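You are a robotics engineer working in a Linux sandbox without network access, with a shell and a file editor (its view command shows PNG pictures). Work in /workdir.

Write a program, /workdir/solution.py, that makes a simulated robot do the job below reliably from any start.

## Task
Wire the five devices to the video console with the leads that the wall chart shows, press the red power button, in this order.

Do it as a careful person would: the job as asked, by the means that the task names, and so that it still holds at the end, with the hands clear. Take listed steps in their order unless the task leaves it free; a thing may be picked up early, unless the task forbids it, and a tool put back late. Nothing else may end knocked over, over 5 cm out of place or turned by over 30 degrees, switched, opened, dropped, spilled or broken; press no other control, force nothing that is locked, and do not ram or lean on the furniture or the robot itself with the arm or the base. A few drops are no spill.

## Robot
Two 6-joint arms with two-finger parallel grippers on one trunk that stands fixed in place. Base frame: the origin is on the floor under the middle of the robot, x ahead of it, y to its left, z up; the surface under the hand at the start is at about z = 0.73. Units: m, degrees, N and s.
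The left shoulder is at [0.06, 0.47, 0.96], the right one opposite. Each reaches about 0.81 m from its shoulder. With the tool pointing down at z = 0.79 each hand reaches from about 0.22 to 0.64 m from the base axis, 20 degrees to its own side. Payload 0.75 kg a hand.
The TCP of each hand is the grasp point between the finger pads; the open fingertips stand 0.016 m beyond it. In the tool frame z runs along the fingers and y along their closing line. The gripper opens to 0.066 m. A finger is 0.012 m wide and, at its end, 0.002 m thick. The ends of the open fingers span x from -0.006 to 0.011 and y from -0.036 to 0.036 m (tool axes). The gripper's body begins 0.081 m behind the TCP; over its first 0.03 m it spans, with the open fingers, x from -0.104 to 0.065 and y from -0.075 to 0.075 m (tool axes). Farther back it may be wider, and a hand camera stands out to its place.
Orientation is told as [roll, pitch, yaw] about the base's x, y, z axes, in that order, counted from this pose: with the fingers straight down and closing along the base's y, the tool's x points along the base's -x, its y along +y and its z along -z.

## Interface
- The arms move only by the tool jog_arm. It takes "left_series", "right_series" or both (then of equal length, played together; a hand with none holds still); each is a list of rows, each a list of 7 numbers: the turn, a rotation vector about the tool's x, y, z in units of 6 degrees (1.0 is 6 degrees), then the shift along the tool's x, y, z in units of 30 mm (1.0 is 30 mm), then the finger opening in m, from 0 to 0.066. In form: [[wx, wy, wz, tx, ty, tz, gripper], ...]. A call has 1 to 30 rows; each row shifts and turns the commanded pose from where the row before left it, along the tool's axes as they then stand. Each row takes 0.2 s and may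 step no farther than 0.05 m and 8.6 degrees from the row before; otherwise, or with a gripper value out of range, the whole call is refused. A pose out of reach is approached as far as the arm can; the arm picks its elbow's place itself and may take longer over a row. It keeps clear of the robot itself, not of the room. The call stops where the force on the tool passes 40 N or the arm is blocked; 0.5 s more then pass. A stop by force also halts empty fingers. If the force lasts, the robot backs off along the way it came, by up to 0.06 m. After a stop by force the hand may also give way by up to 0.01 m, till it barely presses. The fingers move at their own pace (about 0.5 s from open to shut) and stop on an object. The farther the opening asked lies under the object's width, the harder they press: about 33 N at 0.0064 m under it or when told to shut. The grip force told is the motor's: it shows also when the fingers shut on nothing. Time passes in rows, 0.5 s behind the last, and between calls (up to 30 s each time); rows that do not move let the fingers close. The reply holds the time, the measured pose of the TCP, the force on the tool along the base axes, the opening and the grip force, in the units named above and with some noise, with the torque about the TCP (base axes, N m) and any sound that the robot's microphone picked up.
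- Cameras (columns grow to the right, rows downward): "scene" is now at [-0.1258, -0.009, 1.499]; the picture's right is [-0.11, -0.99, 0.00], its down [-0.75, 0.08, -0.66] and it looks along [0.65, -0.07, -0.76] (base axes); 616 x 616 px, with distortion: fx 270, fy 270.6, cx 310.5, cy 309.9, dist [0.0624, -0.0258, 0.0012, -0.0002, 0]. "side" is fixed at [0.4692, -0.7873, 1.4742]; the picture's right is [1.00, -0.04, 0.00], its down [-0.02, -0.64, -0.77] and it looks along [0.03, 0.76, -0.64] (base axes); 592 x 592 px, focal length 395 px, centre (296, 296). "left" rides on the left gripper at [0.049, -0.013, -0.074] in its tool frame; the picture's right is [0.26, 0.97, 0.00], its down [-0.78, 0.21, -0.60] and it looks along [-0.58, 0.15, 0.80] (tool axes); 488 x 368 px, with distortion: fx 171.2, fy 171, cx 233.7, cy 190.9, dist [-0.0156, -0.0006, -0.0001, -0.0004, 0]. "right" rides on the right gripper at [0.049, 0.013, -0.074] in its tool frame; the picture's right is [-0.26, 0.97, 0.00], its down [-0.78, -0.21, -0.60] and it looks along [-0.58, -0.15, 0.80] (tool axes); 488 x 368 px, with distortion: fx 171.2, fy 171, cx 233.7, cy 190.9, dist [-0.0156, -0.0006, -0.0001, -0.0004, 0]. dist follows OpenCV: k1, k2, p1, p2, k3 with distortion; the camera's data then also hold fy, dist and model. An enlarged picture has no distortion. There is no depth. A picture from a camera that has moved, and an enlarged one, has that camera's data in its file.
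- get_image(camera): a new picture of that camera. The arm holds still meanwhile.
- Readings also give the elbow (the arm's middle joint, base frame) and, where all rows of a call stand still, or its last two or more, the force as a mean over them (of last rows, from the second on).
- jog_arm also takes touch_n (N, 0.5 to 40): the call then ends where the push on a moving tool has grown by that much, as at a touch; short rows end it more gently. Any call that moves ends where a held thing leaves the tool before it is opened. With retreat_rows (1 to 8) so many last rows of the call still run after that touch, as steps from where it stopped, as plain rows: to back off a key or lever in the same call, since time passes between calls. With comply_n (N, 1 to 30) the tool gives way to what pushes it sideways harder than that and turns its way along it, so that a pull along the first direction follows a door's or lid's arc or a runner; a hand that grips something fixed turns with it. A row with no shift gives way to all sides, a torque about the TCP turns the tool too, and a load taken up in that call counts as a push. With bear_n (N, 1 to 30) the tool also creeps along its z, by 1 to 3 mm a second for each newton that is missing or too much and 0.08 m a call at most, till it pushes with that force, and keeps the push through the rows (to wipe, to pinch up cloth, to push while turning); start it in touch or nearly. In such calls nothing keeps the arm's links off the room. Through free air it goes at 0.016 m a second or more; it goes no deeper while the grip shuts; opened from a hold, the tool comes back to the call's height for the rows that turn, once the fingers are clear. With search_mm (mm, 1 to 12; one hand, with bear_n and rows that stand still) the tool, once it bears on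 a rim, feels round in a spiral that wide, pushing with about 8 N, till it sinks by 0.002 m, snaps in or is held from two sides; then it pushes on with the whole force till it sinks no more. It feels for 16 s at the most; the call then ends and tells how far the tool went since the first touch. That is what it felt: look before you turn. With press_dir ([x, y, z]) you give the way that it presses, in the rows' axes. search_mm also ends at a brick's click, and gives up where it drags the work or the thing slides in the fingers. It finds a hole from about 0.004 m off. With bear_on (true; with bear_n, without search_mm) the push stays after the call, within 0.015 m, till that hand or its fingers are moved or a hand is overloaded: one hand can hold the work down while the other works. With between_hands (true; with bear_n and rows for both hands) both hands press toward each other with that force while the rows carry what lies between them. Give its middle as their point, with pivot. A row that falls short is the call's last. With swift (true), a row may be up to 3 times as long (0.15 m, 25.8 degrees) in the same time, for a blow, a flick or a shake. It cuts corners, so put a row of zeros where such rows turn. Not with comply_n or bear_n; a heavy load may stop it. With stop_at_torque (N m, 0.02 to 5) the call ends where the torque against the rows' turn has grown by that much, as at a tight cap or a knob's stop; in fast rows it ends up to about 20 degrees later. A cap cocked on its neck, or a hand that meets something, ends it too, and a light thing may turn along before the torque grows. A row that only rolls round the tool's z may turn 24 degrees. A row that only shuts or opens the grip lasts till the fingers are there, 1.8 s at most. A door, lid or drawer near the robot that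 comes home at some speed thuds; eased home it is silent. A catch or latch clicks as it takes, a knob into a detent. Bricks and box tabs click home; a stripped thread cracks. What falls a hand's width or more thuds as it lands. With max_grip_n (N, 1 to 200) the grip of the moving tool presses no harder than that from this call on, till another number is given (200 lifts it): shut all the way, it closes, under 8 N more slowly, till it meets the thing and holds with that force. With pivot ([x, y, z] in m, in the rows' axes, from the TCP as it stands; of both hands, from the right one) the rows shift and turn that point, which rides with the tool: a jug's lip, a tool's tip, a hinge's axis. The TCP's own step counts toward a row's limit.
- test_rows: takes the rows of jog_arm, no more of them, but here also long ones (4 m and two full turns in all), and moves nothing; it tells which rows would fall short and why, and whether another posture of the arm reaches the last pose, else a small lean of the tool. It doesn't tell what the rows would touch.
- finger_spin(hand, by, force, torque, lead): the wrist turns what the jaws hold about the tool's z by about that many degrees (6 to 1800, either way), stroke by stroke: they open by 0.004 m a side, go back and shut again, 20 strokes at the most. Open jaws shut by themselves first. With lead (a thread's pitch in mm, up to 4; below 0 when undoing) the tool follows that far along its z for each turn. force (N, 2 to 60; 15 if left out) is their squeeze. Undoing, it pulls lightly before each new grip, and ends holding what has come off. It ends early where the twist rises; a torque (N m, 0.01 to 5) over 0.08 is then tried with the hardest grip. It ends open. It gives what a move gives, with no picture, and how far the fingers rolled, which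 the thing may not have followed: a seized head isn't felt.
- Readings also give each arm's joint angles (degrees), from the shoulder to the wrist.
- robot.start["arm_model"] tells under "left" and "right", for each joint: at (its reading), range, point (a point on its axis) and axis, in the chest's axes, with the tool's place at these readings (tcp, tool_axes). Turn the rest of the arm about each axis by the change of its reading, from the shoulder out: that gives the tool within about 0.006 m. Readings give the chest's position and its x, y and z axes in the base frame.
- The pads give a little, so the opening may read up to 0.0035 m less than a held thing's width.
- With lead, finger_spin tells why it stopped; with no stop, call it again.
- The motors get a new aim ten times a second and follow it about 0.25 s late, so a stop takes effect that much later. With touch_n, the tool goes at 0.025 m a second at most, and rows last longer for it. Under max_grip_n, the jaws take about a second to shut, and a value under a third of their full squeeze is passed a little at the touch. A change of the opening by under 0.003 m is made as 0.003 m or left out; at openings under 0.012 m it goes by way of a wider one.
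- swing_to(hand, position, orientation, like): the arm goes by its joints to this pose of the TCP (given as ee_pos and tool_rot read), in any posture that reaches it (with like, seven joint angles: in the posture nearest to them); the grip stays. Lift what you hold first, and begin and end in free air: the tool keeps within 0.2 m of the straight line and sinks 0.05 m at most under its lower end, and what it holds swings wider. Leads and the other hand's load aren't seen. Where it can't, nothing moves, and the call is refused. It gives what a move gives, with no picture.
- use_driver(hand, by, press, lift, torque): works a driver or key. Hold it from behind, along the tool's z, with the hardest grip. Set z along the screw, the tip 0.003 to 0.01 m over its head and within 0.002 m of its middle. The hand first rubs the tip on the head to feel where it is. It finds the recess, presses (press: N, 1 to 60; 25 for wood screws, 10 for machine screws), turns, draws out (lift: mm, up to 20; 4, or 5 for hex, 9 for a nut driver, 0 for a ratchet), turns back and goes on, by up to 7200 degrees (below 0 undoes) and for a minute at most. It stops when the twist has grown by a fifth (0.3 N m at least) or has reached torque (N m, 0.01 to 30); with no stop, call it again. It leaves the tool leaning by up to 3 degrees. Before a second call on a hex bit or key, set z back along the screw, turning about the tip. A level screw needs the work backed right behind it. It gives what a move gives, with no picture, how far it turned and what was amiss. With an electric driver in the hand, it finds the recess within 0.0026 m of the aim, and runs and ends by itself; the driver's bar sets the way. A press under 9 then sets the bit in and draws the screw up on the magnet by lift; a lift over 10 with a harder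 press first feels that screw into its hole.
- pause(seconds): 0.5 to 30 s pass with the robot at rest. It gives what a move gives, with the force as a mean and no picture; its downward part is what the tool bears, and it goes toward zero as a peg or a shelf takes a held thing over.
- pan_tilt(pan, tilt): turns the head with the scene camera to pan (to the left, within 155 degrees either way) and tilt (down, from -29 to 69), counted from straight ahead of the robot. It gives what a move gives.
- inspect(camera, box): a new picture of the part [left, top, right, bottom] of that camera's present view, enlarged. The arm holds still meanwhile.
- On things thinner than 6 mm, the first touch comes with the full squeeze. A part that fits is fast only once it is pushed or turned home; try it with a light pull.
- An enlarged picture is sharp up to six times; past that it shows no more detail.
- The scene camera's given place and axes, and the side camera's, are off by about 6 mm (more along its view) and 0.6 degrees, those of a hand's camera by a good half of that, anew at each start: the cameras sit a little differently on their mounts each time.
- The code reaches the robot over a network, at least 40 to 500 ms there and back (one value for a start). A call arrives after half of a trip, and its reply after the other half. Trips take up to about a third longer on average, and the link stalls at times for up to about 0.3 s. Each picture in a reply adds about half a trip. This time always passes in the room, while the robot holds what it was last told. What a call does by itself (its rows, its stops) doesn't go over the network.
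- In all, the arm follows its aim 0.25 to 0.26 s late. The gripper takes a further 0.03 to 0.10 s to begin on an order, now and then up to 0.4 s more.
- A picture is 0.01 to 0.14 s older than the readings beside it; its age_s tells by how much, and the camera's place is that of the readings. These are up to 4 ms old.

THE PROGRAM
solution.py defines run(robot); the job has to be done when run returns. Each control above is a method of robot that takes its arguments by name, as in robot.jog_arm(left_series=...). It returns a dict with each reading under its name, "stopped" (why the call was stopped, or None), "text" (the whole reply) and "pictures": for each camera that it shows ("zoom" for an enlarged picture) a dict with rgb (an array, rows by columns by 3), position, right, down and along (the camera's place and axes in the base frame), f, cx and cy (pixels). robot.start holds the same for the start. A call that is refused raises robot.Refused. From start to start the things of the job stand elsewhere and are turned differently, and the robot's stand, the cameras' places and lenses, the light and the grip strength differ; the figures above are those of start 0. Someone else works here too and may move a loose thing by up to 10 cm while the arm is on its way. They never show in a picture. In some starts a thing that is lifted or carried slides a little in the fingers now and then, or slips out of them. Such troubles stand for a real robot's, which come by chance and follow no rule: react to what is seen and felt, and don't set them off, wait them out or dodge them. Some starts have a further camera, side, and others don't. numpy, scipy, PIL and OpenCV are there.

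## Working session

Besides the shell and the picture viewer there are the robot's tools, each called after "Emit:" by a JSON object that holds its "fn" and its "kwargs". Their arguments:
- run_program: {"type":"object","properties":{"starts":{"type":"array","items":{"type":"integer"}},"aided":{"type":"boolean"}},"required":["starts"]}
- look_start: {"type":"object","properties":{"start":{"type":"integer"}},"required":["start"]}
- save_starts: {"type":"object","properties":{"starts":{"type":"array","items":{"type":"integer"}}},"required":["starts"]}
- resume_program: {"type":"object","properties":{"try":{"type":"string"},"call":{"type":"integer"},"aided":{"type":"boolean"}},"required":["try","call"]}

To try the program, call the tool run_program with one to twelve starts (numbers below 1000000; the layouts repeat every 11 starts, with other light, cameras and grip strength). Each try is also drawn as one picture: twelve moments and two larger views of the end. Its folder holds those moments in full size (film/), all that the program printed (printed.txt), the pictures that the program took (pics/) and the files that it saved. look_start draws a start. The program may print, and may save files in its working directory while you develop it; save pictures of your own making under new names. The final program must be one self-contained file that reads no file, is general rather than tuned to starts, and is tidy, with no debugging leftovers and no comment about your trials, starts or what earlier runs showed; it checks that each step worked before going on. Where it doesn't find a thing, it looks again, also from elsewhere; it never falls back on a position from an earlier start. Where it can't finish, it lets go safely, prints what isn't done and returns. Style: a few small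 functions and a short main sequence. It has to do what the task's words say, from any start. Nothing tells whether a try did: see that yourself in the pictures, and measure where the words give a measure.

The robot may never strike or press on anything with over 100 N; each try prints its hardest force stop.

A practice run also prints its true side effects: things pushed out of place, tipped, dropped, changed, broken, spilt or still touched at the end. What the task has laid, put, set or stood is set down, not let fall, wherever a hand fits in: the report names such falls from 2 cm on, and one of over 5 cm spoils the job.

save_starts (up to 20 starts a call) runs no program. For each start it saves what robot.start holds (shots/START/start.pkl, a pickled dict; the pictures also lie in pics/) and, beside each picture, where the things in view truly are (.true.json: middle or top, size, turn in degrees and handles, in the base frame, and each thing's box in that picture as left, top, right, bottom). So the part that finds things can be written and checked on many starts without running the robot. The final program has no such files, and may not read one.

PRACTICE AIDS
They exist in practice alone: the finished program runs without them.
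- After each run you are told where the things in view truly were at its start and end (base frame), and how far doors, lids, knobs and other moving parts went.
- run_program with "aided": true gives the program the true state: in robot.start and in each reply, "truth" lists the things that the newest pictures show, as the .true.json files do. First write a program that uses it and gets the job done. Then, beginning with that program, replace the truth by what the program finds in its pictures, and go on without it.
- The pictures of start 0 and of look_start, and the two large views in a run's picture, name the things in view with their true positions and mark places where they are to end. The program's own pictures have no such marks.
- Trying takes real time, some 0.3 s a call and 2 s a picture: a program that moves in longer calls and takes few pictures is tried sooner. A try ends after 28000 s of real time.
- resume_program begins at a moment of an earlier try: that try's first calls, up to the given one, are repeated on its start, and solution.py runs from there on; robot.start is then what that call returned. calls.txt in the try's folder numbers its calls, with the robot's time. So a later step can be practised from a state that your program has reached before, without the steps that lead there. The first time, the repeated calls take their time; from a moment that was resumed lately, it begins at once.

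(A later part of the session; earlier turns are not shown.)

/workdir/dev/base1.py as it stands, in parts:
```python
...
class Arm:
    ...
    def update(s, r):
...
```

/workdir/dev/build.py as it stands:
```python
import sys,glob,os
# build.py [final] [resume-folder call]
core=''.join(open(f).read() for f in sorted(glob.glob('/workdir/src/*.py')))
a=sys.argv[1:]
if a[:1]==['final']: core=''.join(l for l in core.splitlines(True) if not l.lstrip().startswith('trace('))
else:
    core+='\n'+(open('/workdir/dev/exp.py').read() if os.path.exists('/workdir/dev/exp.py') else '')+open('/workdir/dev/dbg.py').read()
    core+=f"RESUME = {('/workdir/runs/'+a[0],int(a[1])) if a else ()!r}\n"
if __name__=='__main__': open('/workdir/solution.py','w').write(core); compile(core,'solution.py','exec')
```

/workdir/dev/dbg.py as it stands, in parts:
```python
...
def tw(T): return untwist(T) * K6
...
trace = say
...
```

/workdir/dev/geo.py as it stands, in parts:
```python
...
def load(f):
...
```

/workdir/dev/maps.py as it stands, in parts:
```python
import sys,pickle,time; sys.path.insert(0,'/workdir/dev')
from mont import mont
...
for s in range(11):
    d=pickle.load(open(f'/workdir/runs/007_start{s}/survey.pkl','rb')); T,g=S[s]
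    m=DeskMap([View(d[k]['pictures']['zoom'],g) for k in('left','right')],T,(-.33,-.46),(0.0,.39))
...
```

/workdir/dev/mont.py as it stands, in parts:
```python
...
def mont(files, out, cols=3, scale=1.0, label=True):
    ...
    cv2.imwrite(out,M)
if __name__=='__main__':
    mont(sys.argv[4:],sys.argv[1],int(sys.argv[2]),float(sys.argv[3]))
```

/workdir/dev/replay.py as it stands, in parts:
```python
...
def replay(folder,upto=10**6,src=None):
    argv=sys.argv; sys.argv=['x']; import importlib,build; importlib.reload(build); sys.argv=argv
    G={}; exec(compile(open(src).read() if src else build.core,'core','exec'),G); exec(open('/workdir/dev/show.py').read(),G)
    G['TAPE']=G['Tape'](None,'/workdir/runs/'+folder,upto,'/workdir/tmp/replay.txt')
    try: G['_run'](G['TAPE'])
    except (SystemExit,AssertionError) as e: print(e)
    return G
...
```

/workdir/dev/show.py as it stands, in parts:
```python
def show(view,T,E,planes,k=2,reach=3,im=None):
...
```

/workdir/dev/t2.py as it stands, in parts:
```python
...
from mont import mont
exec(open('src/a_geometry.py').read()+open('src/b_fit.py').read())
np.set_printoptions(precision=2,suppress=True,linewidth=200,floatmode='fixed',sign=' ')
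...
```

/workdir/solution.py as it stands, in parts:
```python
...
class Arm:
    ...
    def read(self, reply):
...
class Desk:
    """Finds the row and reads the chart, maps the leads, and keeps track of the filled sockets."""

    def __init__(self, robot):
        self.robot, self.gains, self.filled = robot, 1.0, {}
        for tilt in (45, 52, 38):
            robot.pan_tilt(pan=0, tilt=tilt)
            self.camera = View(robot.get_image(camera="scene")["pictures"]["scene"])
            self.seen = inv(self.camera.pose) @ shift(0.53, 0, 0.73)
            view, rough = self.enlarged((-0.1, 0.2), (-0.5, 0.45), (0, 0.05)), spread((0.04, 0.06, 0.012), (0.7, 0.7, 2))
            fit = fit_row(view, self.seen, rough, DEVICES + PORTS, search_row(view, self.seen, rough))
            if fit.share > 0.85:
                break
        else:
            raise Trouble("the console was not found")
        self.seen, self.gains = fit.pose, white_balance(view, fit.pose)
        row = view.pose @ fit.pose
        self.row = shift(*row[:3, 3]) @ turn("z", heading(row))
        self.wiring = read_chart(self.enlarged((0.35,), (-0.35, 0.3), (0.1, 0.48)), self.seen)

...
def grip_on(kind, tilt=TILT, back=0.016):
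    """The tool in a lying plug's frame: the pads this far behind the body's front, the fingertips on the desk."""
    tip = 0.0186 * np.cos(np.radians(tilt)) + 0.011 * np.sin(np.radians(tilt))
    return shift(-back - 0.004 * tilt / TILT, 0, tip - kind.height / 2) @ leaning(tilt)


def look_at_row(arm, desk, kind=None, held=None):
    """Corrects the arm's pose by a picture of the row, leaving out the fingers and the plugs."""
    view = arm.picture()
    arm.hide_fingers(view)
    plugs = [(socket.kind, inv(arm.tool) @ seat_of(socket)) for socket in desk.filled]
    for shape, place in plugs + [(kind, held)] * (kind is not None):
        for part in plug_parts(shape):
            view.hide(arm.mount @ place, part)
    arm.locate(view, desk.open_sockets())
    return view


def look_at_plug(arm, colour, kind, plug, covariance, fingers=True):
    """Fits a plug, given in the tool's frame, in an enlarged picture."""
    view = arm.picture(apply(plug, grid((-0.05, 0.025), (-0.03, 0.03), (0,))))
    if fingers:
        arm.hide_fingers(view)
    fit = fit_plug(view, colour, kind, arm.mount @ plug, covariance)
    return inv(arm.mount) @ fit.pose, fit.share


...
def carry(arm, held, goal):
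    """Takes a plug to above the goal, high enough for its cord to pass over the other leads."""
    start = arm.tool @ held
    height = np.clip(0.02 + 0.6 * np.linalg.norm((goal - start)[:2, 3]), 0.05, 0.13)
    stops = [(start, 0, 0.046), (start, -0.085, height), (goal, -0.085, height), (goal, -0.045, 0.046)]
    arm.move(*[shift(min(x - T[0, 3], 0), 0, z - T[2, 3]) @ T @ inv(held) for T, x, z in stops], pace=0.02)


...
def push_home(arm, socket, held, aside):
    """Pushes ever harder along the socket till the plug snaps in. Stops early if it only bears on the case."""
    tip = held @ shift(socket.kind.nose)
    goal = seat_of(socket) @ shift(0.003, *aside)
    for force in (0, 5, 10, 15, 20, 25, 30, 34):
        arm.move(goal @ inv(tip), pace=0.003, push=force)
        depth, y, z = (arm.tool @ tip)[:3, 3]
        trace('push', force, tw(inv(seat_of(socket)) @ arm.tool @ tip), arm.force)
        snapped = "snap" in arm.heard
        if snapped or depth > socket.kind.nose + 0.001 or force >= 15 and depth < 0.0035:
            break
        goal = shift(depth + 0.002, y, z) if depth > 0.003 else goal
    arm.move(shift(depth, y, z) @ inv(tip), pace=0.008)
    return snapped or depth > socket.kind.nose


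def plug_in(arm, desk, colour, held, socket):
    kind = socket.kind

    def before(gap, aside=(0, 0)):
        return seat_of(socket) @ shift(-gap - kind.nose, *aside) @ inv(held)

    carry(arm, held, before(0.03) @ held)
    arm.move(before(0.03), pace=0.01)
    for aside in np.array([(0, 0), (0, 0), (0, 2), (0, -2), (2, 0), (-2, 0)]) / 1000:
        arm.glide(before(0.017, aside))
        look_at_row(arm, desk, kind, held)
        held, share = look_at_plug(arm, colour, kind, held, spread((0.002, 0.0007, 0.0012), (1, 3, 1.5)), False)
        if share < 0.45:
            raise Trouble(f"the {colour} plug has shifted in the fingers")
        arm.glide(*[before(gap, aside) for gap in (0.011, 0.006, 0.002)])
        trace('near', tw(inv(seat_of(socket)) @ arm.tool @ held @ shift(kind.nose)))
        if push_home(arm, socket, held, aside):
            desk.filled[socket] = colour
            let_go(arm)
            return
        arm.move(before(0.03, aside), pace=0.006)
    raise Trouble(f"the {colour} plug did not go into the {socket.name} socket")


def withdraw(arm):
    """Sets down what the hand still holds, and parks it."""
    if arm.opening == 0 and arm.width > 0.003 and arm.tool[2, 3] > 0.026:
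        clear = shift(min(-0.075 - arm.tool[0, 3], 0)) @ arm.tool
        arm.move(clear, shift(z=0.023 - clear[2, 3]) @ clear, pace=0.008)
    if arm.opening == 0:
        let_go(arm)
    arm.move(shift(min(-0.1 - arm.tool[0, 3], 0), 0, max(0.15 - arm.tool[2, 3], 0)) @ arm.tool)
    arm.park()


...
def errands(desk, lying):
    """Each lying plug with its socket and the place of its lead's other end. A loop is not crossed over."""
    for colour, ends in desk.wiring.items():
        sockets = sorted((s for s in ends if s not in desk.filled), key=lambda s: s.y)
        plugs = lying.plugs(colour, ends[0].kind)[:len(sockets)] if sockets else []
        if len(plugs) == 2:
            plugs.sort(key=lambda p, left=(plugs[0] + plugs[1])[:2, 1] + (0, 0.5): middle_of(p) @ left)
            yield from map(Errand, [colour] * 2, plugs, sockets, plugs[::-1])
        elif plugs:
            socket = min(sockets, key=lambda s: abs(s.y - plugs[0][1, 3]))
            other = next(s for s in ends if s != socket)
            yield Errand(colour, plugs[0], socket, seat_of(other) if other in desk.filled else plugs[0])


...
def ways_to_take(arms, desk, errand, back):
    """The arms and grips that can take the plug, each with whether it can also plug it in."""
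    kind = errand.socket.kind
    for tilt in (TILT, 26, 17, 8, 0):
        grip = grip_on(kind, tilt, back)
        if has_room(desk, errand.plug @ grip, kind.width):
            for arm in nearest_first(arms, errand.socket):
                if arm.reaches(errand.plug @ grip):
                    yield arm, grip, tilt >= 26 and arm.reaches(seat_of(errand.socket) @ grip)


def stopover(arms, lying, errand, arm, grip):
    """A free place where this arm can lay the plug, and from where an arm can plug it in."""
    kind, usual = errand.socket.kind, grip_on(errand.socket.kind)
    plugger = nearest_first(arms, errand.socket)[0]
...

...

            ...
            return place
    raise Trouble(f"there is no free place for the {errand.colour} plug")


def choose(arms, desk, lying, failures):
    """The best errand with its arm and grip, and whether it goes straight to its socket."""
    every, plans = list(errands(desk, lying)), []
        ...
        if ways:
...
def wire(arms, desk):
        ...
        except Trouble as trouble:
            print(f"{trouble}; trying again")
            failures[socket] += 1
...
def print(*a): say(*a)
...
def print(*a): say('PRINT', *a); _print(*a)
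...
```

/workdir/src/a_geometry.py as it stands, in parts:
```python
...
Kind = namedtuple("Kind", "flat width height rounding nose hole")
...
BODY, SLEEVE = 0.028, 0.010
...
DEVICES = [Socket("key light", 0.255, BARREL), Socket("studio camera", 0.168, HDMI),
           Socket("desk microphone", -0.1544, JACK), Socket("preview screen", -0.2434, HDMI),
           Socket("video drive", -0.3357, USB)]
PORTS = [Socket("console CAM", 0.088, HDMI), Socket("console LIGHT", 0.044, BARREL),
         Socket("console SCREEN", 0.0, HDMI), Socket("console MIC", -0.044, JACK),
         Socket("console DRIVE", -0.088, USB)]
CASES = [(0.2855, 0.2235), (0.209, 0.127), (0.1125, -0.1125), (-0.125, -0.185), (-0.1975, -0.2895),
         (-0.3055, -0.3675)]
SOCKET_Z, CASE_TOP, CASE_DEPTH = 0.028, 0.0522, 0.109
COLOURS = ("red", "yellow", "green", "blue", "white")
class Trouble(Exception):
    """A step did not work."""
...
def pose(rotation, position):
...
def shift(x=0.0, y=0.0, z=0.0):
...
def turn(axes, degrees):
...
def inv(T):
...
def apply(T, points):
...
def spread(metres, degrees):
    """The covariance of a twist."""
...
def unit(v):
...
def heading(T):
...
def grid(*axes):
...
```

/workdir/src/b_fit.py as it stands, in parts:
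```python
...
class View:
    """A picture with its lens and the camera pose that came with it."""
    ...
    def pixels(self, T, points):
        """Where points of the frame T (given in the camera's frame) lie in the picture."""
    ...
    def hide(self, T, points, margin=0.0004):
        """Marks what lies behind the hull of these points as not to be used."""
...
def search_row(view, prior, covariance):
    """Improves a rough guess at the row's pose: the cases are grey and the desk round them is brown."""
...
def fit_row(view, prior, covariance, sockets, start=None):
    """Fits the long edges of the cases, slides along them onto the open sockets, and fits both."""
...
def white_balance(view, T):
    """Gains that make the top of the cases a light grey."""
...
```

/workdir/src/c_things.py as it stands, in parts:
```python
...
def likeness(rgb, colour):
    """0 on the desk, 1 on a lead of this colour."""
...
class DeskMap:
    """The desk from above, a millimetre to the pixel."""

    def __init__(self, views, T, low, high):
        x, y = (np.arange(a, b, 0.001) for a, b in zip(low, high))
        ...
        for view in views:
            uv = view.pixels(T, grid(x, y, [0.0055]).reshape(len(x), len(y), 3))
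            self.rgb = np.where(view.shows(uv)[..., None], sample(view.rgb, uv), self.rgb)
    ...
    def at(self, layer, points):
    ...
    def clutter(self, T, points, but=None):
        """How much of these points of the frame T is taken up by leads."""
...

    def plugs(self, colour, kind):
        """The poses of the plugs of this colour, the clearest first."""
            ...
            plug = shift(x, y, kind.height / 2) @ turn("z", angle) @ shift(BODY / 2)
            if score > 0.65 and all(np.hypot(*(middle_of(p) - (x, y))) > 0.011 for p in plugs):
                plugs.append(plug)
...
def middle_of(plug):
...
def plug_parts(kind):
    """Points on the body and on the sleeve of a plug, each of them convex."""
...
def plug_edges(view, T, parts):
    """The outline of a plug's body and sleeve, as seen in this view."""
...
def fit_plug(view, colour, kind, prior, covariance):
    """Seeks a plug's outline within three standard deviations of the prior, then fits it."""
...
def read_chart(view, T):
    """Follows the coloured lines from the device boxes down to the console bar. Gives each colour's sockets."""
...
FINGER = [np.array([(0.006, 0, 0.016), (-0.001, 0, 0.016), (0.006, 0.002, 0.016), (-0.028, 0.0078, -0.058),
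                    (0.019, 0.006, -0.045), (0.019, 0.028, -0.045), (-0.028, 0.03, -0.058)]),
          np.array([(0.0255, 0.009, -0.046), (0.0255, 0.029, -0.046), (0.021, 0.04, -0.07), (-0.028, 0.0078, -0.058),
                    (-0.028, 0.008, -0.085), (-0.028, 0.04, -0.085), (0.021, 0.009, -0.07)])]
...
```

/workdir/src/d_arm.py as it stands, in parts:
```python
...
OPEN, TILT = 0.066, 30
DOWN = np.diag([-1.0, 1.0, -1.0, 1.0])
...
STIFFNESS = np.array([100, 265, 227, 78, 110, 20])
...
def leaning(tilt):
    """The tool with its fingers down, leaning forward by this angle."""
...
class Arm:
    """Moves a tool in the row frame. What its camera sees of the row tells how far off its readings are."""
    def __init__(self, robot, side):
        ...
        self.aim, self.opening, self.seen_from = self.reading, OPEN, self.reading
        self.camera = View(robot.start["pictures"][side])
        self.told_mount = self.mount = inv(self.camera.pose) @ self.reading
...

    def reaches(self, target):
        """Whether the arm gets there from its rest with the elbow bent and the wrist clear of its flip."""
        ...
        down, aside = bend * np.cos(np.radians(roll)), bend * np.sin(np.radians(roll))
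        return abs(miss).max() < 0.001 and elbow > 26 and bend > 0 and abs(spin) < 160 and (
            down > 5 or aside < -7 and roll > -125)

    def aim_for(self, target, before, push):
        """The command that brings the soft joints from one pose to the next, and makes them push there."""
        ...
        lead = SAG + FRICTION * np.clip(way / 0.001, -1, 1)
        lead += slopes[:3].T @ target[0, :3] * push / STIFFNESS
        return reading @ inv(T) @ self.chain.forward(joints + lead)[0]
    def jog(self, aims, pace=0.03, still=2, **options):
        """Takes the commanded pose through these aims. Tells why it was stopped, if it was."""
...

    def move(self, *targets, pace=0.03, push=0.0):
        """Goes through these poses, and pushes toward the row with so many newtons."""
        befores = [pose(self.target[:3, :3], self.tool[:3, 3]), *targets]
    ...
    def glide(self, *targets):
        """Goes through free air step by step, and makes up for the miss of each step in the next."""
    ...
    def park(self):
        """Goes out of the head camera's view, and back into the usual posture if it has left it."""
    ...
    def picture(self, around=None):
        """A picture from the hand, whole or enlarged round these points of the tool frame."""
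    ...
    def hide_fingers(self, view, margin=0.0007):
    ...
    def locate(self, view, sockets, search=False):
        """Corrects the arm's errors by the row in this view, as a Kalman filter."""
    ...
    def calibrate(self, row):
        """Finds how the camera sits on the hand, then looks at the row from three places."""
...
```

View /workdir/tmp/a.png

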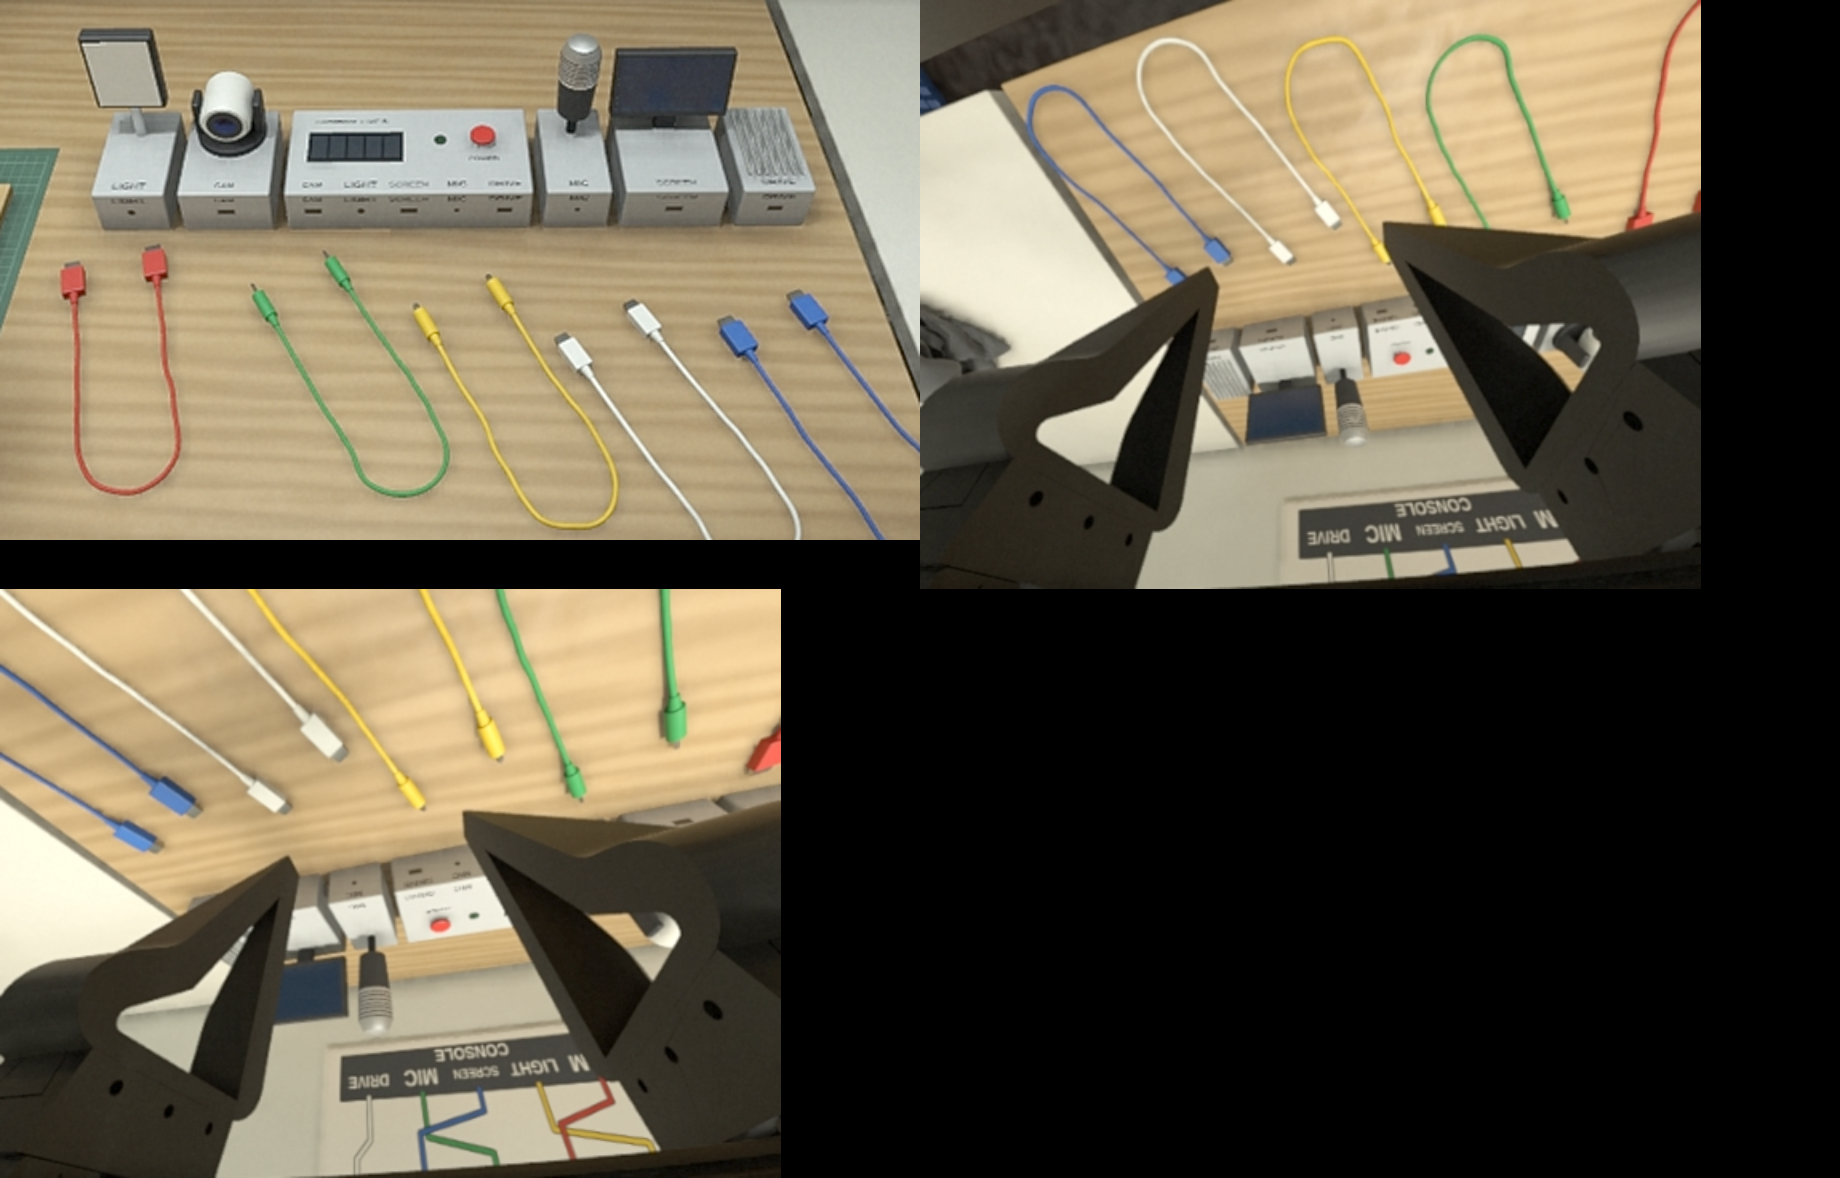

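```bash
cd /workdir && cat > dev/looks.py <<'E'
# collects every look_at_plug of a run: view, mount, tool, prior, truth  -> runs/X/looks.pkl
import sys,os,pickle; sys.path.insert(0,'/workdir/dev')
def collect(folder):
    G={}; exec(compile(open(f'/workdir/runs/{folder}/solution.py').read(),'core','exec'),G)
    G['TAPE']=G['Tape'](None,'/workdir/runs/'+folder,10**6,'/workdir/tmp/replay.txt'); out=[]; lap=G['look_at_plug']
    def hook(arm,colour,kind,*a):
        r=lap(arm,colour,kind,*a); n,v,_,_,f,_,prior=G['FITS'][-1]
        out.append(dict(n=n,view=dict(v.__dict__),mount=arm.mount,tool=arm.tool,row=arm.row,prior=prior,colour=colour,kind=tuple(kind),held=arm.opening==0,result=r,truth=G['TAPE'].calls[-1][2].get('truth')))
        del G['FITS'][:-1]; return r
    G['look_at_plug']=hook
    try: G['_run'](G['TAPE'])
    except BaseException as e: print(repr(e))
    pickle.dump(out,open(f'/workdir/runs/{folder}/looks.pkl','wb')); return out
if __name__=='__main__':
    for f in sys.argv[1:]: print(f,len(collect(f)))
E
time python3 dev/looks.py 012_start0 2>&1 | tail -3
cat > dev/t6.py <<'E'
import sys,pickle,time; sys.path.insert(0,'dev')
from mont import mont
exec(''.join(open('src/'+f).read() for f in('a_geometry.py','b_fit.py','c_things.py')))
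exec(open('dev/show.py').read())
np.set_printoptions(precision=1,suppress=True,linewidth=200,floatmode='fixed',sign=' ')
L=pickle.load(open(f'runs/{sys.argv[1]}/looks.pkl','rb')); ims=[]
for l in L:
    if l['held']: continue
    v=View.__new__(View); v.__dict__.update(l['view']); kind=Kind(*l['kind']); C=l['tool']@inv(l['mount']); plug=C@l['prior']
    sight=unit(apply(inv(plug),(-.65,0,.77))); t=time.time()
    cov=spread((.004,.004,.002),(15*kind.flat+.5,8,6))+np.outer(*[np.r_[sight,0,0,0]*.01]*2)
    f=fit_plug(v,l['colour'],kind,l['prior']@shift(*sight*.006),cov); P=C@f.pose; Q=l['tool']@l['result'][0]
    e=lambda P:np.r_[apply(P,(-.014,0,0))*1e3,Rotation.from_matrix(P[:3,:3]).as_euler('xyz',True)]
    print(l['n'],l['colour'][0],e(Q),round(l['result'][1],2),'wide',e(P),round(f.share,2),round(time.time()-t,1))
    if l['n'] in map(int,sys.argv[2:]): ims.append(show(v,f.pose,plug_edges(v,f.pose,plug_parts(kind)),likeness(v.rgb,l['colour'])))
if ims: mont(ims,'tmp/a.png',3,.62)
E
python3 dev/t6.py 012_start0
```

```text
the blue plug is no longer where it lay; trying again
Trouble('too many tries went wrong')
012_start0 32
25 r [-61.9 299.4   5.0   0.3  -0.5  15.1] 1.0 wide [-61.7 299.5   4.8   0.6  -0.9  15.1] 1.0 0.6
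53 y [-79.1 -80.1   6.6  -0.0  -0.7  26.1] 1.0 wide [-79.1 -80.1   6.5  -0.0  -1.6  26.3] 1.0 0.5
71 w [-142.3 -140.1    5.7    0.0   -0.3   28.8] 0.99 wide [-142.3 -140.1    5.7    0.2   -0.4   28.9] 0.99 0.5
99 g [-89.2 126.4   5.8  -0.0  -0.5  30.7] 0.79 wide [-87.5 127.9   3.4   0.0  -4.3  30.0] 0.91 0.5
117 g [-95.9 -45.5   6.1  -0.0   0.3 -39.1] 0.83 wide [-95.9 -45.1   7.2   0.1   5.6 -40.4] 0.87 0.5
146 r [-43.4 228.3   5.2   0.0  -0.3  26.6] 1.0 wide [-43.3 228.3   5.1   0.0  -0.6  26.6] 1.0 0.5
175 g [-52.8  48.1   5.7  -0.0  -0.9  26.8] 0.99 wide [-51.6  48.5   4.2  -0.1  -4.3  27.3] 1.0 0.4
204 y [-125.3   37.7    6.2   -0.0   -1.1   50.4] 0.99 wide [-125.0   38.1    5.6   -0.0   -3.1   50.4] 0.98 0.4
232 y [-71.4  17.6   6.8  -0.0  -0.2 -23.9] 0.62 wide [-73.9  18.5   7.9   0.1  -5.6 -25.4] 0.65 0.6
260 w [ -87.2 -217.1    5.5    0.1    0.1  -19.6] 1.0 wide [ -87.4 -217.1    5.7    0.0    0.3  -19.7] 1.0 0.6
312 b [-101.1 -347.5    5.6    0.0   -0.2   22.1] 1.0 wide [-101.0 -347.4    5.4    0.8   -1.0   22.2] 1.0 0.6
330 b [ -98.5 -219.9    5.8    0.2    0.8   16.4] 1.0 wide [ -98.6 -219.9    5.9    0.3    1.1   16.3] 1.0 0.6
358 b [-129.0 -289.4    5.8    0.0    0.2  -63.2] 0.34 wide [-129.9 -287.7    9.6   27.8    0.3  -65.2] 0.99 0.6
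365 b [-129.4 -289.4    6.0    0.0    0.2  -63.4] 0.36 wide [-130.2 -287.7    9.6   27.9    0.3  -65.2] 1.0 0.5
372 b [-129.7 -288.9    6.4    0.1    0.2  -63.9] 0.53 wide [-130.0 -287.5    9.6   27.9    0.5  -65.3] 1.0 0.6
386 b [-130.3 -288.0    6.3    0.0    0.3  -65.1] 0.43 wide [-130.9 -286.5    9.7   27.8    0.5  -66.9] 1.0 0.6
393 b [-130.3 -287.9    6.8    0.1    0.3  -65.3] 0.45 wide [-130.8 -286.3    9.8   27.8    0.5  -66.9] 0.99 0.6
400 b [-130.1 -288.3    5.6    0.0    0.1  -64.6] 0.34 wide [-130.6 -287.8    7.7   17.4   -2.7  -65.9] 0.7 0.6
407 b [-130.3 -287.6    6.9    0.1    0.3  -65.5] 0.48 wide [-130.8 -286.5    9.4   27.9    0.4  -66.9] 1.0 0.6
414 b [-130.5 -287.5    6.8    0.1    0.3  -65.4] 0.47 wide [-131.0 -286.3    9.5   27.9    0.3  -66.9] 1.0 0.6
421 b [-130.3 -287.7    6.1    0.0    0.3  -65.1] 0.39 wide [-131.0 -286.3    9.5   27.9    0.3  -66.9] 1.0 0.6
real	0m53.238s
user	0m52.852s
sys	0m0.539s
```

```bash
cd /workdir && cp -r src /workdir/tmp/src_012 && python3 - <<'E'
import re
p='src/d_arm.py'; s=open(p).read()
s=s.replace('''lead += slopes[:3].T @ target[0, :3] * push / STIFFNESS''','''lead += slopes[:3].T @ target[:3, :3].T @ push / STIFFNESS''')
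s=s.replace('''    def move(self, *targets, pace=0.03, push=0.0):
        """Goes through these poses, and pushes toward the row with so many newtons."""''','''    def move(self, *targets, pace=0.03, push=(0, 0, 0)):
        """Goes through these poses, and pushes there with this force."""''')
open(p,'w').write(s)
p='src/c_things.py'; s=open(p).read()
s=s.replace('''if score > 0.65 and all(np.hypot(*(middle_of(p) - (x, y))) > 0.011 for p in plugs):''','''if score > least and x < -0.012 and all(np.hypot(*(middle_of(p) - (x, y))) > 0.014 for p in plugs):''')
s=s.replace('''    def plugs(self, colour, kind):''','''    def plugs(self, colour, kind, least):''')
open(p,'w').write(s)
p='src/a_geometry.py'; s=open(p).read()
s=s.replace('''SOCKET_Z, CASE_TOP, CASE_DEPTH = 0.028, 0.0522, 0.109''','''SOCKET_Z, CASE_TOP, CASE_DEPTH, BUTTON_TOP = 0.028, 0.0522, 0.109, 0.061''')
open(p,'w').write(s)
E
cat > src/e_job.py <<'E'
# ---------------------------------------------------------------- the desk as the head camera sees it

class Desk:
    """Finds the row and reads the chart, maps the leads, and keeps track of the filled sockets."""

    def __init__(self, robot):
        self.robot, self.gains, self.filled = robot, 1.0, {}
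        for tilt in (45, 52, 38):
            robot.pan_tilt(pan=0, tilt=tilt)
            self.camera = View(robot.get_image(camera="scene")["pictures"]["scene"])
            self.seen = inv(self.camera.pose) @ shift(0.53, 0, 0.73)
            view, rough = self.enlarged((-0.1, 0.2), (-0.5, 0.45), (0, 0.05)), spread((0.04, 0.06, 0.012), (0.7, 0.7, 2))
            fit = fit_row(view, self.seen, rough, DEVICES + PORTS, search_row(view, self.seen, rough))
            if fit.share > 0.85:
                break
        else:
            raise Trouble("the console was not found")
        self.seen, self.gains = fit.pose, white_balance(view, fit.pose)
        row = view.pose @ fit.pose
        self.row = shift(*row[:3, 3]) @ turn("z", heading(row))
        self.wiring = read_chart(self.enlarged((0.35,), (-0.35, 0.3), (0.1, 0.48)), self.seen)

    def enlarged(self, *spans):
        uv = self.camera.pixels(self.seen, grid(*spans))
        middle, half = (uv.min(0) + uv.max(0)) / 2, max(np.ptp(uv, axis=0).max() / 2, 30)
        box = np.clip(np.r_[middle - half, middle + half], 0, self.camera.size[0]).astype(int).tolist()
        return View(self.robot.inspect(camera="scene", box=box)["pictures"]["zoom"], self.gains)

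    def survey(self):
        """Maps the lying leads, and counts a socket as open again if its plug has left it."""
        views = [self.enlarged((-0.28, 0.02), span, (0,)) for span in ((-0.05, 0.4), (-0.48, -0.03))]
        seated = DeskMap(views, self.seen, (-0.04, -0.46), (0, 0.39), SOCKET_Z + 0.005)
        body = grid(np.linspace(-0.024, -0.006, 10), (-0.003, 0.003))
        trace('seated', [(c[0], round(float(seated.at(seated.layers[c], body + (0, s.y)).mean()), 2), s in self.filled) for c, e in self.wiring.items() for s in e])
        self.filled = {socket: colour for socket, colour in self.filled.items()
                       if seated.at(seated.layers[colour], body + (0, socket.y)).mean() > 0.2}
        return DeskMap(views, self.seen, (-0.33, -0.46), (0, 0.39), 0.0055)

    def open_sockets(self):
        return [s for s in DEVICES + PORTS if s not in self.filled]

    def console(self):
        """The console's top from above."""
        view = self.enlarged((0, CASE_DEPTH), CASES[2], (CASE_TOP,))
        return DeskMap([view], self.seen, (0.02, -0.11), (0.1, 0.11), BUTTON_TOP - 0.003)


# ---------------------------------------------------------------- handling a plug

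FINGERTIP = np.array([0.011, 0, 0.0186])


def seat_of(socket):
    return shift(0, socket.y, SOCKET_Z)


def grip_on(kind, tilt=TILT, back=0.016):
    """The tool in a lying plug's frame: the pads this far behind the body's front, the fingertips on the desk."""
    tip = apply(leaning(tilt), FINGERTIP)[2]
    return shift(-back - 0.004 * tilt / TILT, 0, -tip - kind.height / 2) @ leaning(tilt)


def width_at(kind, back):
    return kind.width if back < BODY else 0.008


def look_at_row(arm, desk, kind=None, held=None):
    """Corrects the arm's pose by a picture of the row, leaving out the fingers and the plugs."""
    view = arm.picture()
    arm.hide_fingers(view)
    plugs = [(socket.kind, inv(arm.tool) @ seat_of(socket)) for socket in desk.filled]
    for shape, place in plugs + [(kind, held)] * (kind is not None):
        for part in plug_parts(shape):
            view.hide(arm.mount @ place, part)
    arm.locate(view, desk.open_sockets())


def look_at_plug(arm, colour, kind, plug, likely, possible):
    """Fits a plug, given in the tool's frame, with the likely covariance or else with the wider one."""
    view = arm.picture(apply(plug, grid((-0.05, 0.025), (-0.03, 0.03), (0,))))
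    if arm.opening:
        arm.hide_fingers(view)
    best = fit_plug(view, colour, kind, arm.mount @ plug, likely)
    if best.share < 0.9:
        wide = fit_plug(view, colour, kind, arm.mount @ plug, possible)
        best = wide if wide.share > best.share + 0.15 else best
    return inv(arm.mount) @ best.pose, best.share


def find_plug(arm, desk, errand):
    """Looks at a plug from above. If it rests on a cord, it is nearer to the head camera than the map says."""
    kind = errand.socket.kind
    sight = np.r_[0.01 * unit(inv(desk.seen @ errand.plug)[:3, 3]), 0, 0, 0]
    raised = spread((0.004, 0.004, 0.002), (0.5 + 18 * kind.flat, 8, 6)) + np.outer(sight, sight)
    look_at_row(arm, desk)
    found, share = look_at_plug(arm, errand.colour, kind, inv(arm.tool) @ errand.plug,
                                spread((0.004, 0.004, 0.001), (0.5, 1, 5)), raised)
    if share < 0.45:
        raise Trouble(f"the {errand.colour} plug is no longer where it lay")
    return arm.tool @ found


def pick(arm, desk, errand, grip):
    """Takes a lying plug. Gives its pose in the tool's frame, and whether it is held squarely by its body."""
    kind, width = errand.socket.kind, width_at(errand.socket.kind, errand.back)
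    arm.opening = width + 0.011
    arm.move(shift(z=0.12) @ errand.plug @ grip, shift(z=0.04) @ errand.plug @ grip)
    plug = find_plug(arm, desk, errand)
    askew = plug[2, 2] < np.cos(np.radians(5))
    if not (askew and arm.reaches(plug @ grip) and has_room(desk, plug @ grip, width)):
        height = apply(plug, (-errand.back, 0, 0))[2]
        height = height if height > kind.height / 2 + 0.002 else kind.height / 2
        plug = shift(*plug[:2, 3], height) @ turn("z", heading(plug))
    tips = apply(plug @ grip, FINGERTIP + grid([0], (-arm.opening / 2, arm.opening / 2), [0]))
    tool = shift(z=max(-tips[:, 2].min(), 0)) @ plug @ grip
    arm.glide(*[shift(z=z) @ tool for z in (0.025, 0.017, 0.011)])
    arm.move(shift(z=-0.001) @ tool, pace=0.002)
    arm.grip(0)
    if arm.width < 0.0012:
        raise Trouble(f"the {errand.colour} plug was not gripped")
    x, _, z = (inv(arm.tool) @ plug)[:3, 3]
    return pose(grip[:3, :3].T, (x, 0, z)), errand.back < BODY and abs(arm.width + 0.0011 - width) < 0.0015


def carry(arm, held, goal):
    """Takes a plug to above the goal, high enough for its cord to pass over the other leads."""
    start = arm.tool @ held
    height = np.clip(0.02 + 0.6 * np.linalg.norm((goal - start)[:2, 3]), 0.05, 0.13)
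    stops = [(start, 0, 0.046), (start, -0.085, height), (goal, -0.085, height), (goal, -0.045, 0.046)]
    arm.move(*[shift(min(x - T[0, 3], 0), 0, z - T[2, 3]) @ T @ inv(held) for T, x, z in stops], pace=0.02)


def let_go(arm):
    arm.grip(min(arm.width + 0.01, OPEN))
    arm.move(arm.tool @ shift(z=-0.01), shift(-0.01, 0, 0.045) @ arm.tool, pace=0.01)


def put_down(arm, held, place):
    carry(arm, held, place)
    arm.glide(shift(z=0.02) @ place @ inv(held), shift(z=0.01) @ place @ inv(held))
    arm.move(place @ inv(held), pace=0.003)
    let_go(arm)


def push_home(arm, socket, held, aside):
    """Pushes ever harder along the socket till the plug snaps in. Stops early if it only bears on the case."""
    tip = held @ shift(socket.kind.nose)
    goal = seat_of(socket) @ shift(0.003, *aside)
    for force in (0, 5, 10, 15, 20, 25, 30, 34):
        stopped = arm.jog([arm.aim_for(goal @ inv(tip), arm.tool, (force, 0, 0))], 0.003)
        depth, y, z = (arm.tool @ tip)[:3, 3]
        trace('push', force, tw(inv(seat_of(socket)) @ arm.tool @ tip), arm.force)
        snapped = "snap" in arm.heard
        if snapped or stopped or force >= 15 and depth < 0.0035:
            break
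        goal = shift(depth + 0.002, y, z) if depth > 0.003 else goal
    arm.move(shift(depth, y, z) @ inv(tip), pace=0.008)
    return snapped or "snap" in arm.heard


def plug_in(arm, desk, colour, held, socket):
    kind = socket.kind

    def before(gap, aside=(0, 0)):
        return seat_of(socket) @ shift(-gap - kind.nose, *aside) @ inv(held)

    carry(arm, held, before(0.03) @ held)
    arm.move(before(0.03), pace=0.01)
    for aside in np.array([(0, 0), (0, 0), (0, 2), (0, -2), (2, 0), (-2, 0)]) / 1000:
        arm.glide(before(0.019, aside))
        look_at_row(arm, desk, kind, held)
        held, share = look_at_plug(arm, colour, kind, held, spread((0.002, 0.0007, 0.0012), (1, 3, 1.5)),
                                   spread((0.005, 0.0007, 0.003), (1, 8, 1.5)))
        if share < 0.45 or not can_plug_in(arm, desk, socket, inv(held)):
            raise Trouble(f"the {colour} plug has shifted in the fingers")
        arm.glide(*[before(gap, aside) for gap in (0.011, 0.006, 0.002)])
        trace('near', tw(inv(seat_of(socket)) @ arm.tool @ held @ shift(kind.nose)))
        if push_home(arm, socket, held, aside):
            desk.filled[socket] = colour
            let_go(arm)
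            return
        arm.move(before(0.03, aside), pace=0.006)
    raise Trouble(f"the {colour} plug did not go into the {socket.name} socket")


def withdraw(arm):
    """Sets down what the hand still holds, and parks it."""
    if arm.opening == 0 and arm.width > 0.0012 and arm.tool[2, 3] > 0.026:
        clear = shift(min(-0.085 - arm.tool[0, 3], 0)) @ arm.tool
        arm.move(clear, shift(z=0.024 - clear[2, 3]) @ clear, pace=0.008)
    if arm.opening == 0:
        let_go(arm)
    arm.move(shift(min(-0.1 - arm.tool[0, 3], 0), 0, max(0.15 - arm.tool[2, 3], 0)) @ arm.tool)
    arm.park()


# ---------------------------------------------------------------- choosing the next plug

Errand = namedtuple("Errand", "colour plug socket other back", defaults=[0.016])
BACKS = {0.016: 0, 0.013: 0.3, 0.019: 0.3, 0.022: 0.6, 0.009: 2, 0.037: 3, 0.05: 3.5}
HAND = np.r_[grid((-0.104, 0.065), (-0.03, 0.03), (-0.081, -0.111)), grid((-0.035, 0.035), (-0.075, 0.075), (-0.081,))]


def has_room(desk, tool, width):
    """Whether the hand there is clear of the desk, the cases, what stands on them and the plugs in them."""
    finger = np.vstack([part + (0, width / 2 + 0.006, 0) for part in FINGER])
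    finger = np.r_[finger, 0.75 * finger[0] + 0.25 * finger]
    x, y, z = apply(tool, np.r_[finger, finger * (1, -1, 1), HAND]).T
    hits = x > np.select([z < 0.058, z < 0.125], [-0.003, 0.02], 0.042)
    for socket in desk.filled:
        hits |= (x > -0.042) & (abs(y - socket.y) < socket.kind.width / 2 + 0.002) & (z < 0.036)
    return not hits.any() and z[-len(HAND):].min() > 0.02


def can_plug_in(arm, desk, socket, grip):
    tool = seat_of(socket) @ grip
    return has_room(desk, shift(-0.006) @ tool, socket.kind.width - 0.01) and arm.reaches(tool, 3)


def errands(desk, lying, least):
    """Each lying plug with its socket and the place of its lead's other end. A loop is not crossed over."""
    for colour, ends in desk.wiring.items():
        sockets = sorted((s for s in ends if s not in desk.filled), key=lambda s: s.y)
        plugs = lying.plugs(colour, ends[0].kind, least)[:len(sockets)] if sockets else []
        if len(plugs) == 2:
            plugs.sort(key=lambda p, left=(plugs[0] + plugs[1])[:2, 1] + (0, 0.5): middle_of(p) @ left)
            yield from map(Errand, [colour] * 2, plugs, sockets, plugs[::-1])
        elif plugs:
            socket = min(sockets, key=lambda s: abs(s.y - plugs[0][1, 3]))
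            other = next(s for s in ends if s != socket)
            yield Errand(colour, plugs[0], socket, seat_of(other) if other in desk.filled else plugs[0])


def in_the_way(lying, errand):
    """How much cord lies where the fingers come down, or on the plug between and before them."""
    half, along = width_at(errand.socket.kind, errand.back) / 2, np.arange(-0.008, 0.0061, 0.001) - errand.back
    near, far = (grid(along, np.r_[half + aside, -half - aside]) for aside in np.arange(1, 9).reshape(2, 4) / 1000)
    on_top = grid(np.arange(-0.01, 0.012, 0.001) - errand.back, (-half / 2, 0, half / 2))
    return (lying.clutter(errand.plug, near, errand.colour) + lying.clutter(errand.plug, on_top, errand.colour)
            + lying.clutter(errand.plug, far, errand.colour if errand.back > BODY else None))


def harm(errand, others):
    """How badly the cord will cover the plugs that still lie, drag its other end, or twist by passing that end."""
    x, y, other = np.linspace(-0.02, -0.17, 16), errand.socket.y, errand.other[1, 3]
    cord = np.c_[x, y + 0.4 * (other - y) * (x / 0.17) ** 2]
    gaps = [np.linalg.norm(cord - middle_of(e.plug), axis=1).min() for e in others if e.plug is not errand.plug]
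    span = np.linalg.norm((seat_of(errand.socket) - errand.other)[:2, 3])
    twists = any(e.plug is errand.other for e in others) and (other - errand.plug[1, 3]) * (y - other) > 0
    return np.exp(-(np.array(gaps) / 0.028) ** 2).sum() + 2 * span + 10 * max(span - 0.27, 0) + 3 * twists


def nearest_first(arms, socket):
    return sorted(arms, key=lambda arm: -arm.sign * (arm.row @ seat_of(socket))[1, 3])


def ways_to_take(arms, desk, errand):
    """The arms and grips that can take the plug, each with whether it can also plug it in."""
    kind = errand.socket.kind
    for tilt in (TILT, 26, 17, 8, 0):
        grip = grip_on(kind, tilt, errand.back)
        if has_room(desk, errand.plug @ grip, width_at(kind, errand.back)):
            for arm in nearest_first(arms, errand.socket):
                if arm.reaches(errand.plug @ grip):
                    yield arm, grip, tilt >= 26 and arm.reaches(seat_of(errand.socket) @ grip)


def stopover(arms, desk, lying, errand, arm, grip):
    """A free place where this arm can lay the plug, if possible one from where an arm can plug it in."""
    kind, plugger = errand.socket.kind, nearest_first(arms, errand.socket)[0]
    side = np.sign(sum(errand.socket.y - end.y for end in desk.wiring[errand.colour]))
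    room = grid(np.arange(-0.045, 0.015, 0.003), np.arange(-0.024, 0.025, 0.003))

    def cost(place):
        away = (place - errand.other)[:2, 3]
        return (30 * lying.clutter(place, room, errand.colour) + abs(heading(place) - 200 * away[1]) / 100
                + 20 * max(np.linalg.norm(away) - 0.25, 0) + 30 * max(0.06 - np.linalg.norm(away), 0)
                + 10 * max(0.04 - side * away[1], 0) + 3 * abs(place[1, 3] - errand.socket.y) + 3 * abs(place[0, 3] + 0.08))

    places = [shift(x, y, kind.height / 2) @ turn("z", angle) for x, y, angle in
              grid(np.arange(-0.16, -0.06, 0.015), np.arange(-0.33, 0.28, 0.012), (-24, -12, 0, 12, 24))]
    near = sorted((p for p in places if (arm.row @ p)[1, 3] * arm.sign > -0.1), key=cost)
    for needs in ([(arm, grip), (plugger, grip_on(kind))], [(arm, grip)]):
        for place in [p for p in near if all((a.row @ p)[1, 3] * a.sign > -0.1 for a, _ in needs)][:150]:
            if all(a.reaches(place @ g) for a, g in needs):
                return place
    raise Trouble(f"there is no free place for the {errand.colour} plug")


def choose(arms, desk, lying, tries):
    """The best errand with its arm and grip, and whether it goes straight to its socket."""
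    for least in (0.65, 0.45, 0.25):
        every = list(errands(desk, lying, least))
        plans = sorted(((20 * in_the_way(lying, e) + harm(e, every) + BACKS[e.back] + tries[e.socket] + tries[e.socket, e.back], e)
                        for e in (errand._replace(back=back) for errand in every for back in BACKS)), key=lambda plan: plan[0])
        trace('plans', least, [(e.colour[0], int(e.plug[1, 3] * 1e3), int(e.back * 1e3), round(float(c), 1), round(float(in_the_way(lying, e)), 2)) for c, e in plans if e.back == 0.016 or e is plans[0][1]])
        for _, errand in plans:
            ways = list(ways_to_take(arms, desk, errand))
            if ways:
                return errand, *max(ways, key=lambda way: way[2])
    raise Trouble("no loose plug was found within reach")


# ---------------------------------------------------------------- the job

def wire(arms, desk):
    tries, lying = Counter(), desk.survey()
    for _ in range(36):
        errand, arm, grip, straight = choose(arms, desk, lying, tries)
        trace('=====', errand.colour, errand.socket.name, arm.side, tw(errand.plug)[[0, 1, 5]], errand.back, tw(grip @ DOWN)[4], straight)
        try:
            place = stopover(arms, desk, lying, errand, arm, grip)
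            held, square = pick(arm, desk, errand, grip)
            if straight and square:
                plug_in(arm, desk, errand.colour, held, errand.socket)
            else:
                trace('stopover', tw(place)[[0, 1, 5]])
                put_down(arm, held, place)
        except Trouble as trouble:
            print(f"{trouble}; trying again")
            tries.update([errand.socket, (errand.socket, errand.back)])
        withdraw(arm)
        lying = desk.survey()
        if not desk.open_sockets():
            return
    raise Trouble("too many tries went wrong")


def press_power(arms, desk):
    top = desk.console()
    red = np.argwhere(top.layers["red"] > 0.5)
    if len(red) < 150:
        raise Trouble("the red button was not found")
    button = shift(*top.low + np.median(red, 0) / 1000, BUTTON_TOP)
    trace('button', tw(button), len(red))
    ways = [(arm, button @ turn("z", yaw) @ leaning(tilt) @ shift(*-FINGERTIP))
            for yaw in (0, 8) for tilt in (45, 52) for arm in arms]
    arm, tool = next(way for way in ways if way[0].reaches(way[1]))
    arm.opening = OPEN
    arm.move(shift(-0.14, 0, 0.07) @ tool, shift(-0.09, 0, 0.04) @ tool)
    look_at_row(arm, desk)
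    arm.grip(0)
    arm.move(shift(z=0.03) @ tool, pace=0.015)
    arm.glide(*[shift(z=z) @ tool for z in (0.02, 0.012, 0.006)])
    for force in (0, 4, 8, 12, 16):
        arm.move(shift(z=-0.003) @ tool, pace=0.003, push=(0, 0, -force))
        trace('press', force, tw(inv(button) @ arm.tool @ shift(*FINGERTIP))[:3], arm.force, arm.heard)
        if "click" in arm.heard:
            break
    arm.move(shift(z=0.03) @ tool, shift(-0.14, 0, 0.07) @ tool, pace=0.015)
    arm.opening = OPEN
    arm.park()
    desk.console()


def run(robot):
    arms = [Arm(robot, side) for side in ("left", "right")]
    for arm in arms:
        arm.park()
    desk = Desk(robot)
    for arm in arms:
        arm.calibrate(desk.row)
        arm.park()
    wire(arms, desk)
    press_power(arms, desk)
E
python3 - <<'E'
p='/workdir/src/c_things.py'; s=open(p).read()
s=s.replace('''    """The desk from above, a millimetre to the pixel."""

    def __init__(self, views, T, low, high):''','''    """A level plane from above, a millimetre to the pixel."""

    def __init__(self, views, T, low, high, height):''').replace("grid(x, y, [0.0055])","grid(x, y, [height])")
open(p,'w').write(s)
p='/workdir/src/d_arm.py'; s=open(p).read()
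s=s.replace('''    def reaches(self, target):''','''    def reaches(self, target, slack=0):''').replace('''        return abs(miss).max() < 0.001 and elbow > 26 and bend > 0 and abs(spin) < 160 and (
            down > 5 or aside < -7 and roll > -125)''','''        return abs(miss).max() < 0.001 and elbow > 26 - 3 * slack and bend > 0 and abs(spin) < 160 and (
            down > 5 - slack or aside < slack - 7 and roll > -125 - 3 * slack)''')
open(p,'w').write(s)
E
cat dev/t5.py
```

```text
import sys; sys.path.insert(0,'dev'); sys.argv=['x','final']
import build,pickle,time; exec(build.core)
t=pickle.load(open('runs/011_start0/tape.pkl','rb'))
class R: start=t['start']
for side in ('left','right'):
    a=Arm(R,side); a.row=shift(.523,0,.73); print(np.degrees(a.rest).round()); t0=time.time()
    for h in (0,30,-30):
      for x in (0,-.06,-.12,-.18):
        print(h,x,''.join('#' if a.reaches(shift(x,y,.006)@turn('z',h)@grip_on(HDMI)) else '.' for y in np.arange(.4,-.41,-.02)))
    print((time.time()-t0)/492); break
for y in (.04,.02,.01,0,-.01,-.02,-.03):
    T=a.row@shift(0,y,.028)@grip_on(HDMI); print(y,a.reaches(inv(a.row)@T),np.degrees(a.chain.inverse(T,np.radians([50,50,60,-40,60,90]))).round())
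```

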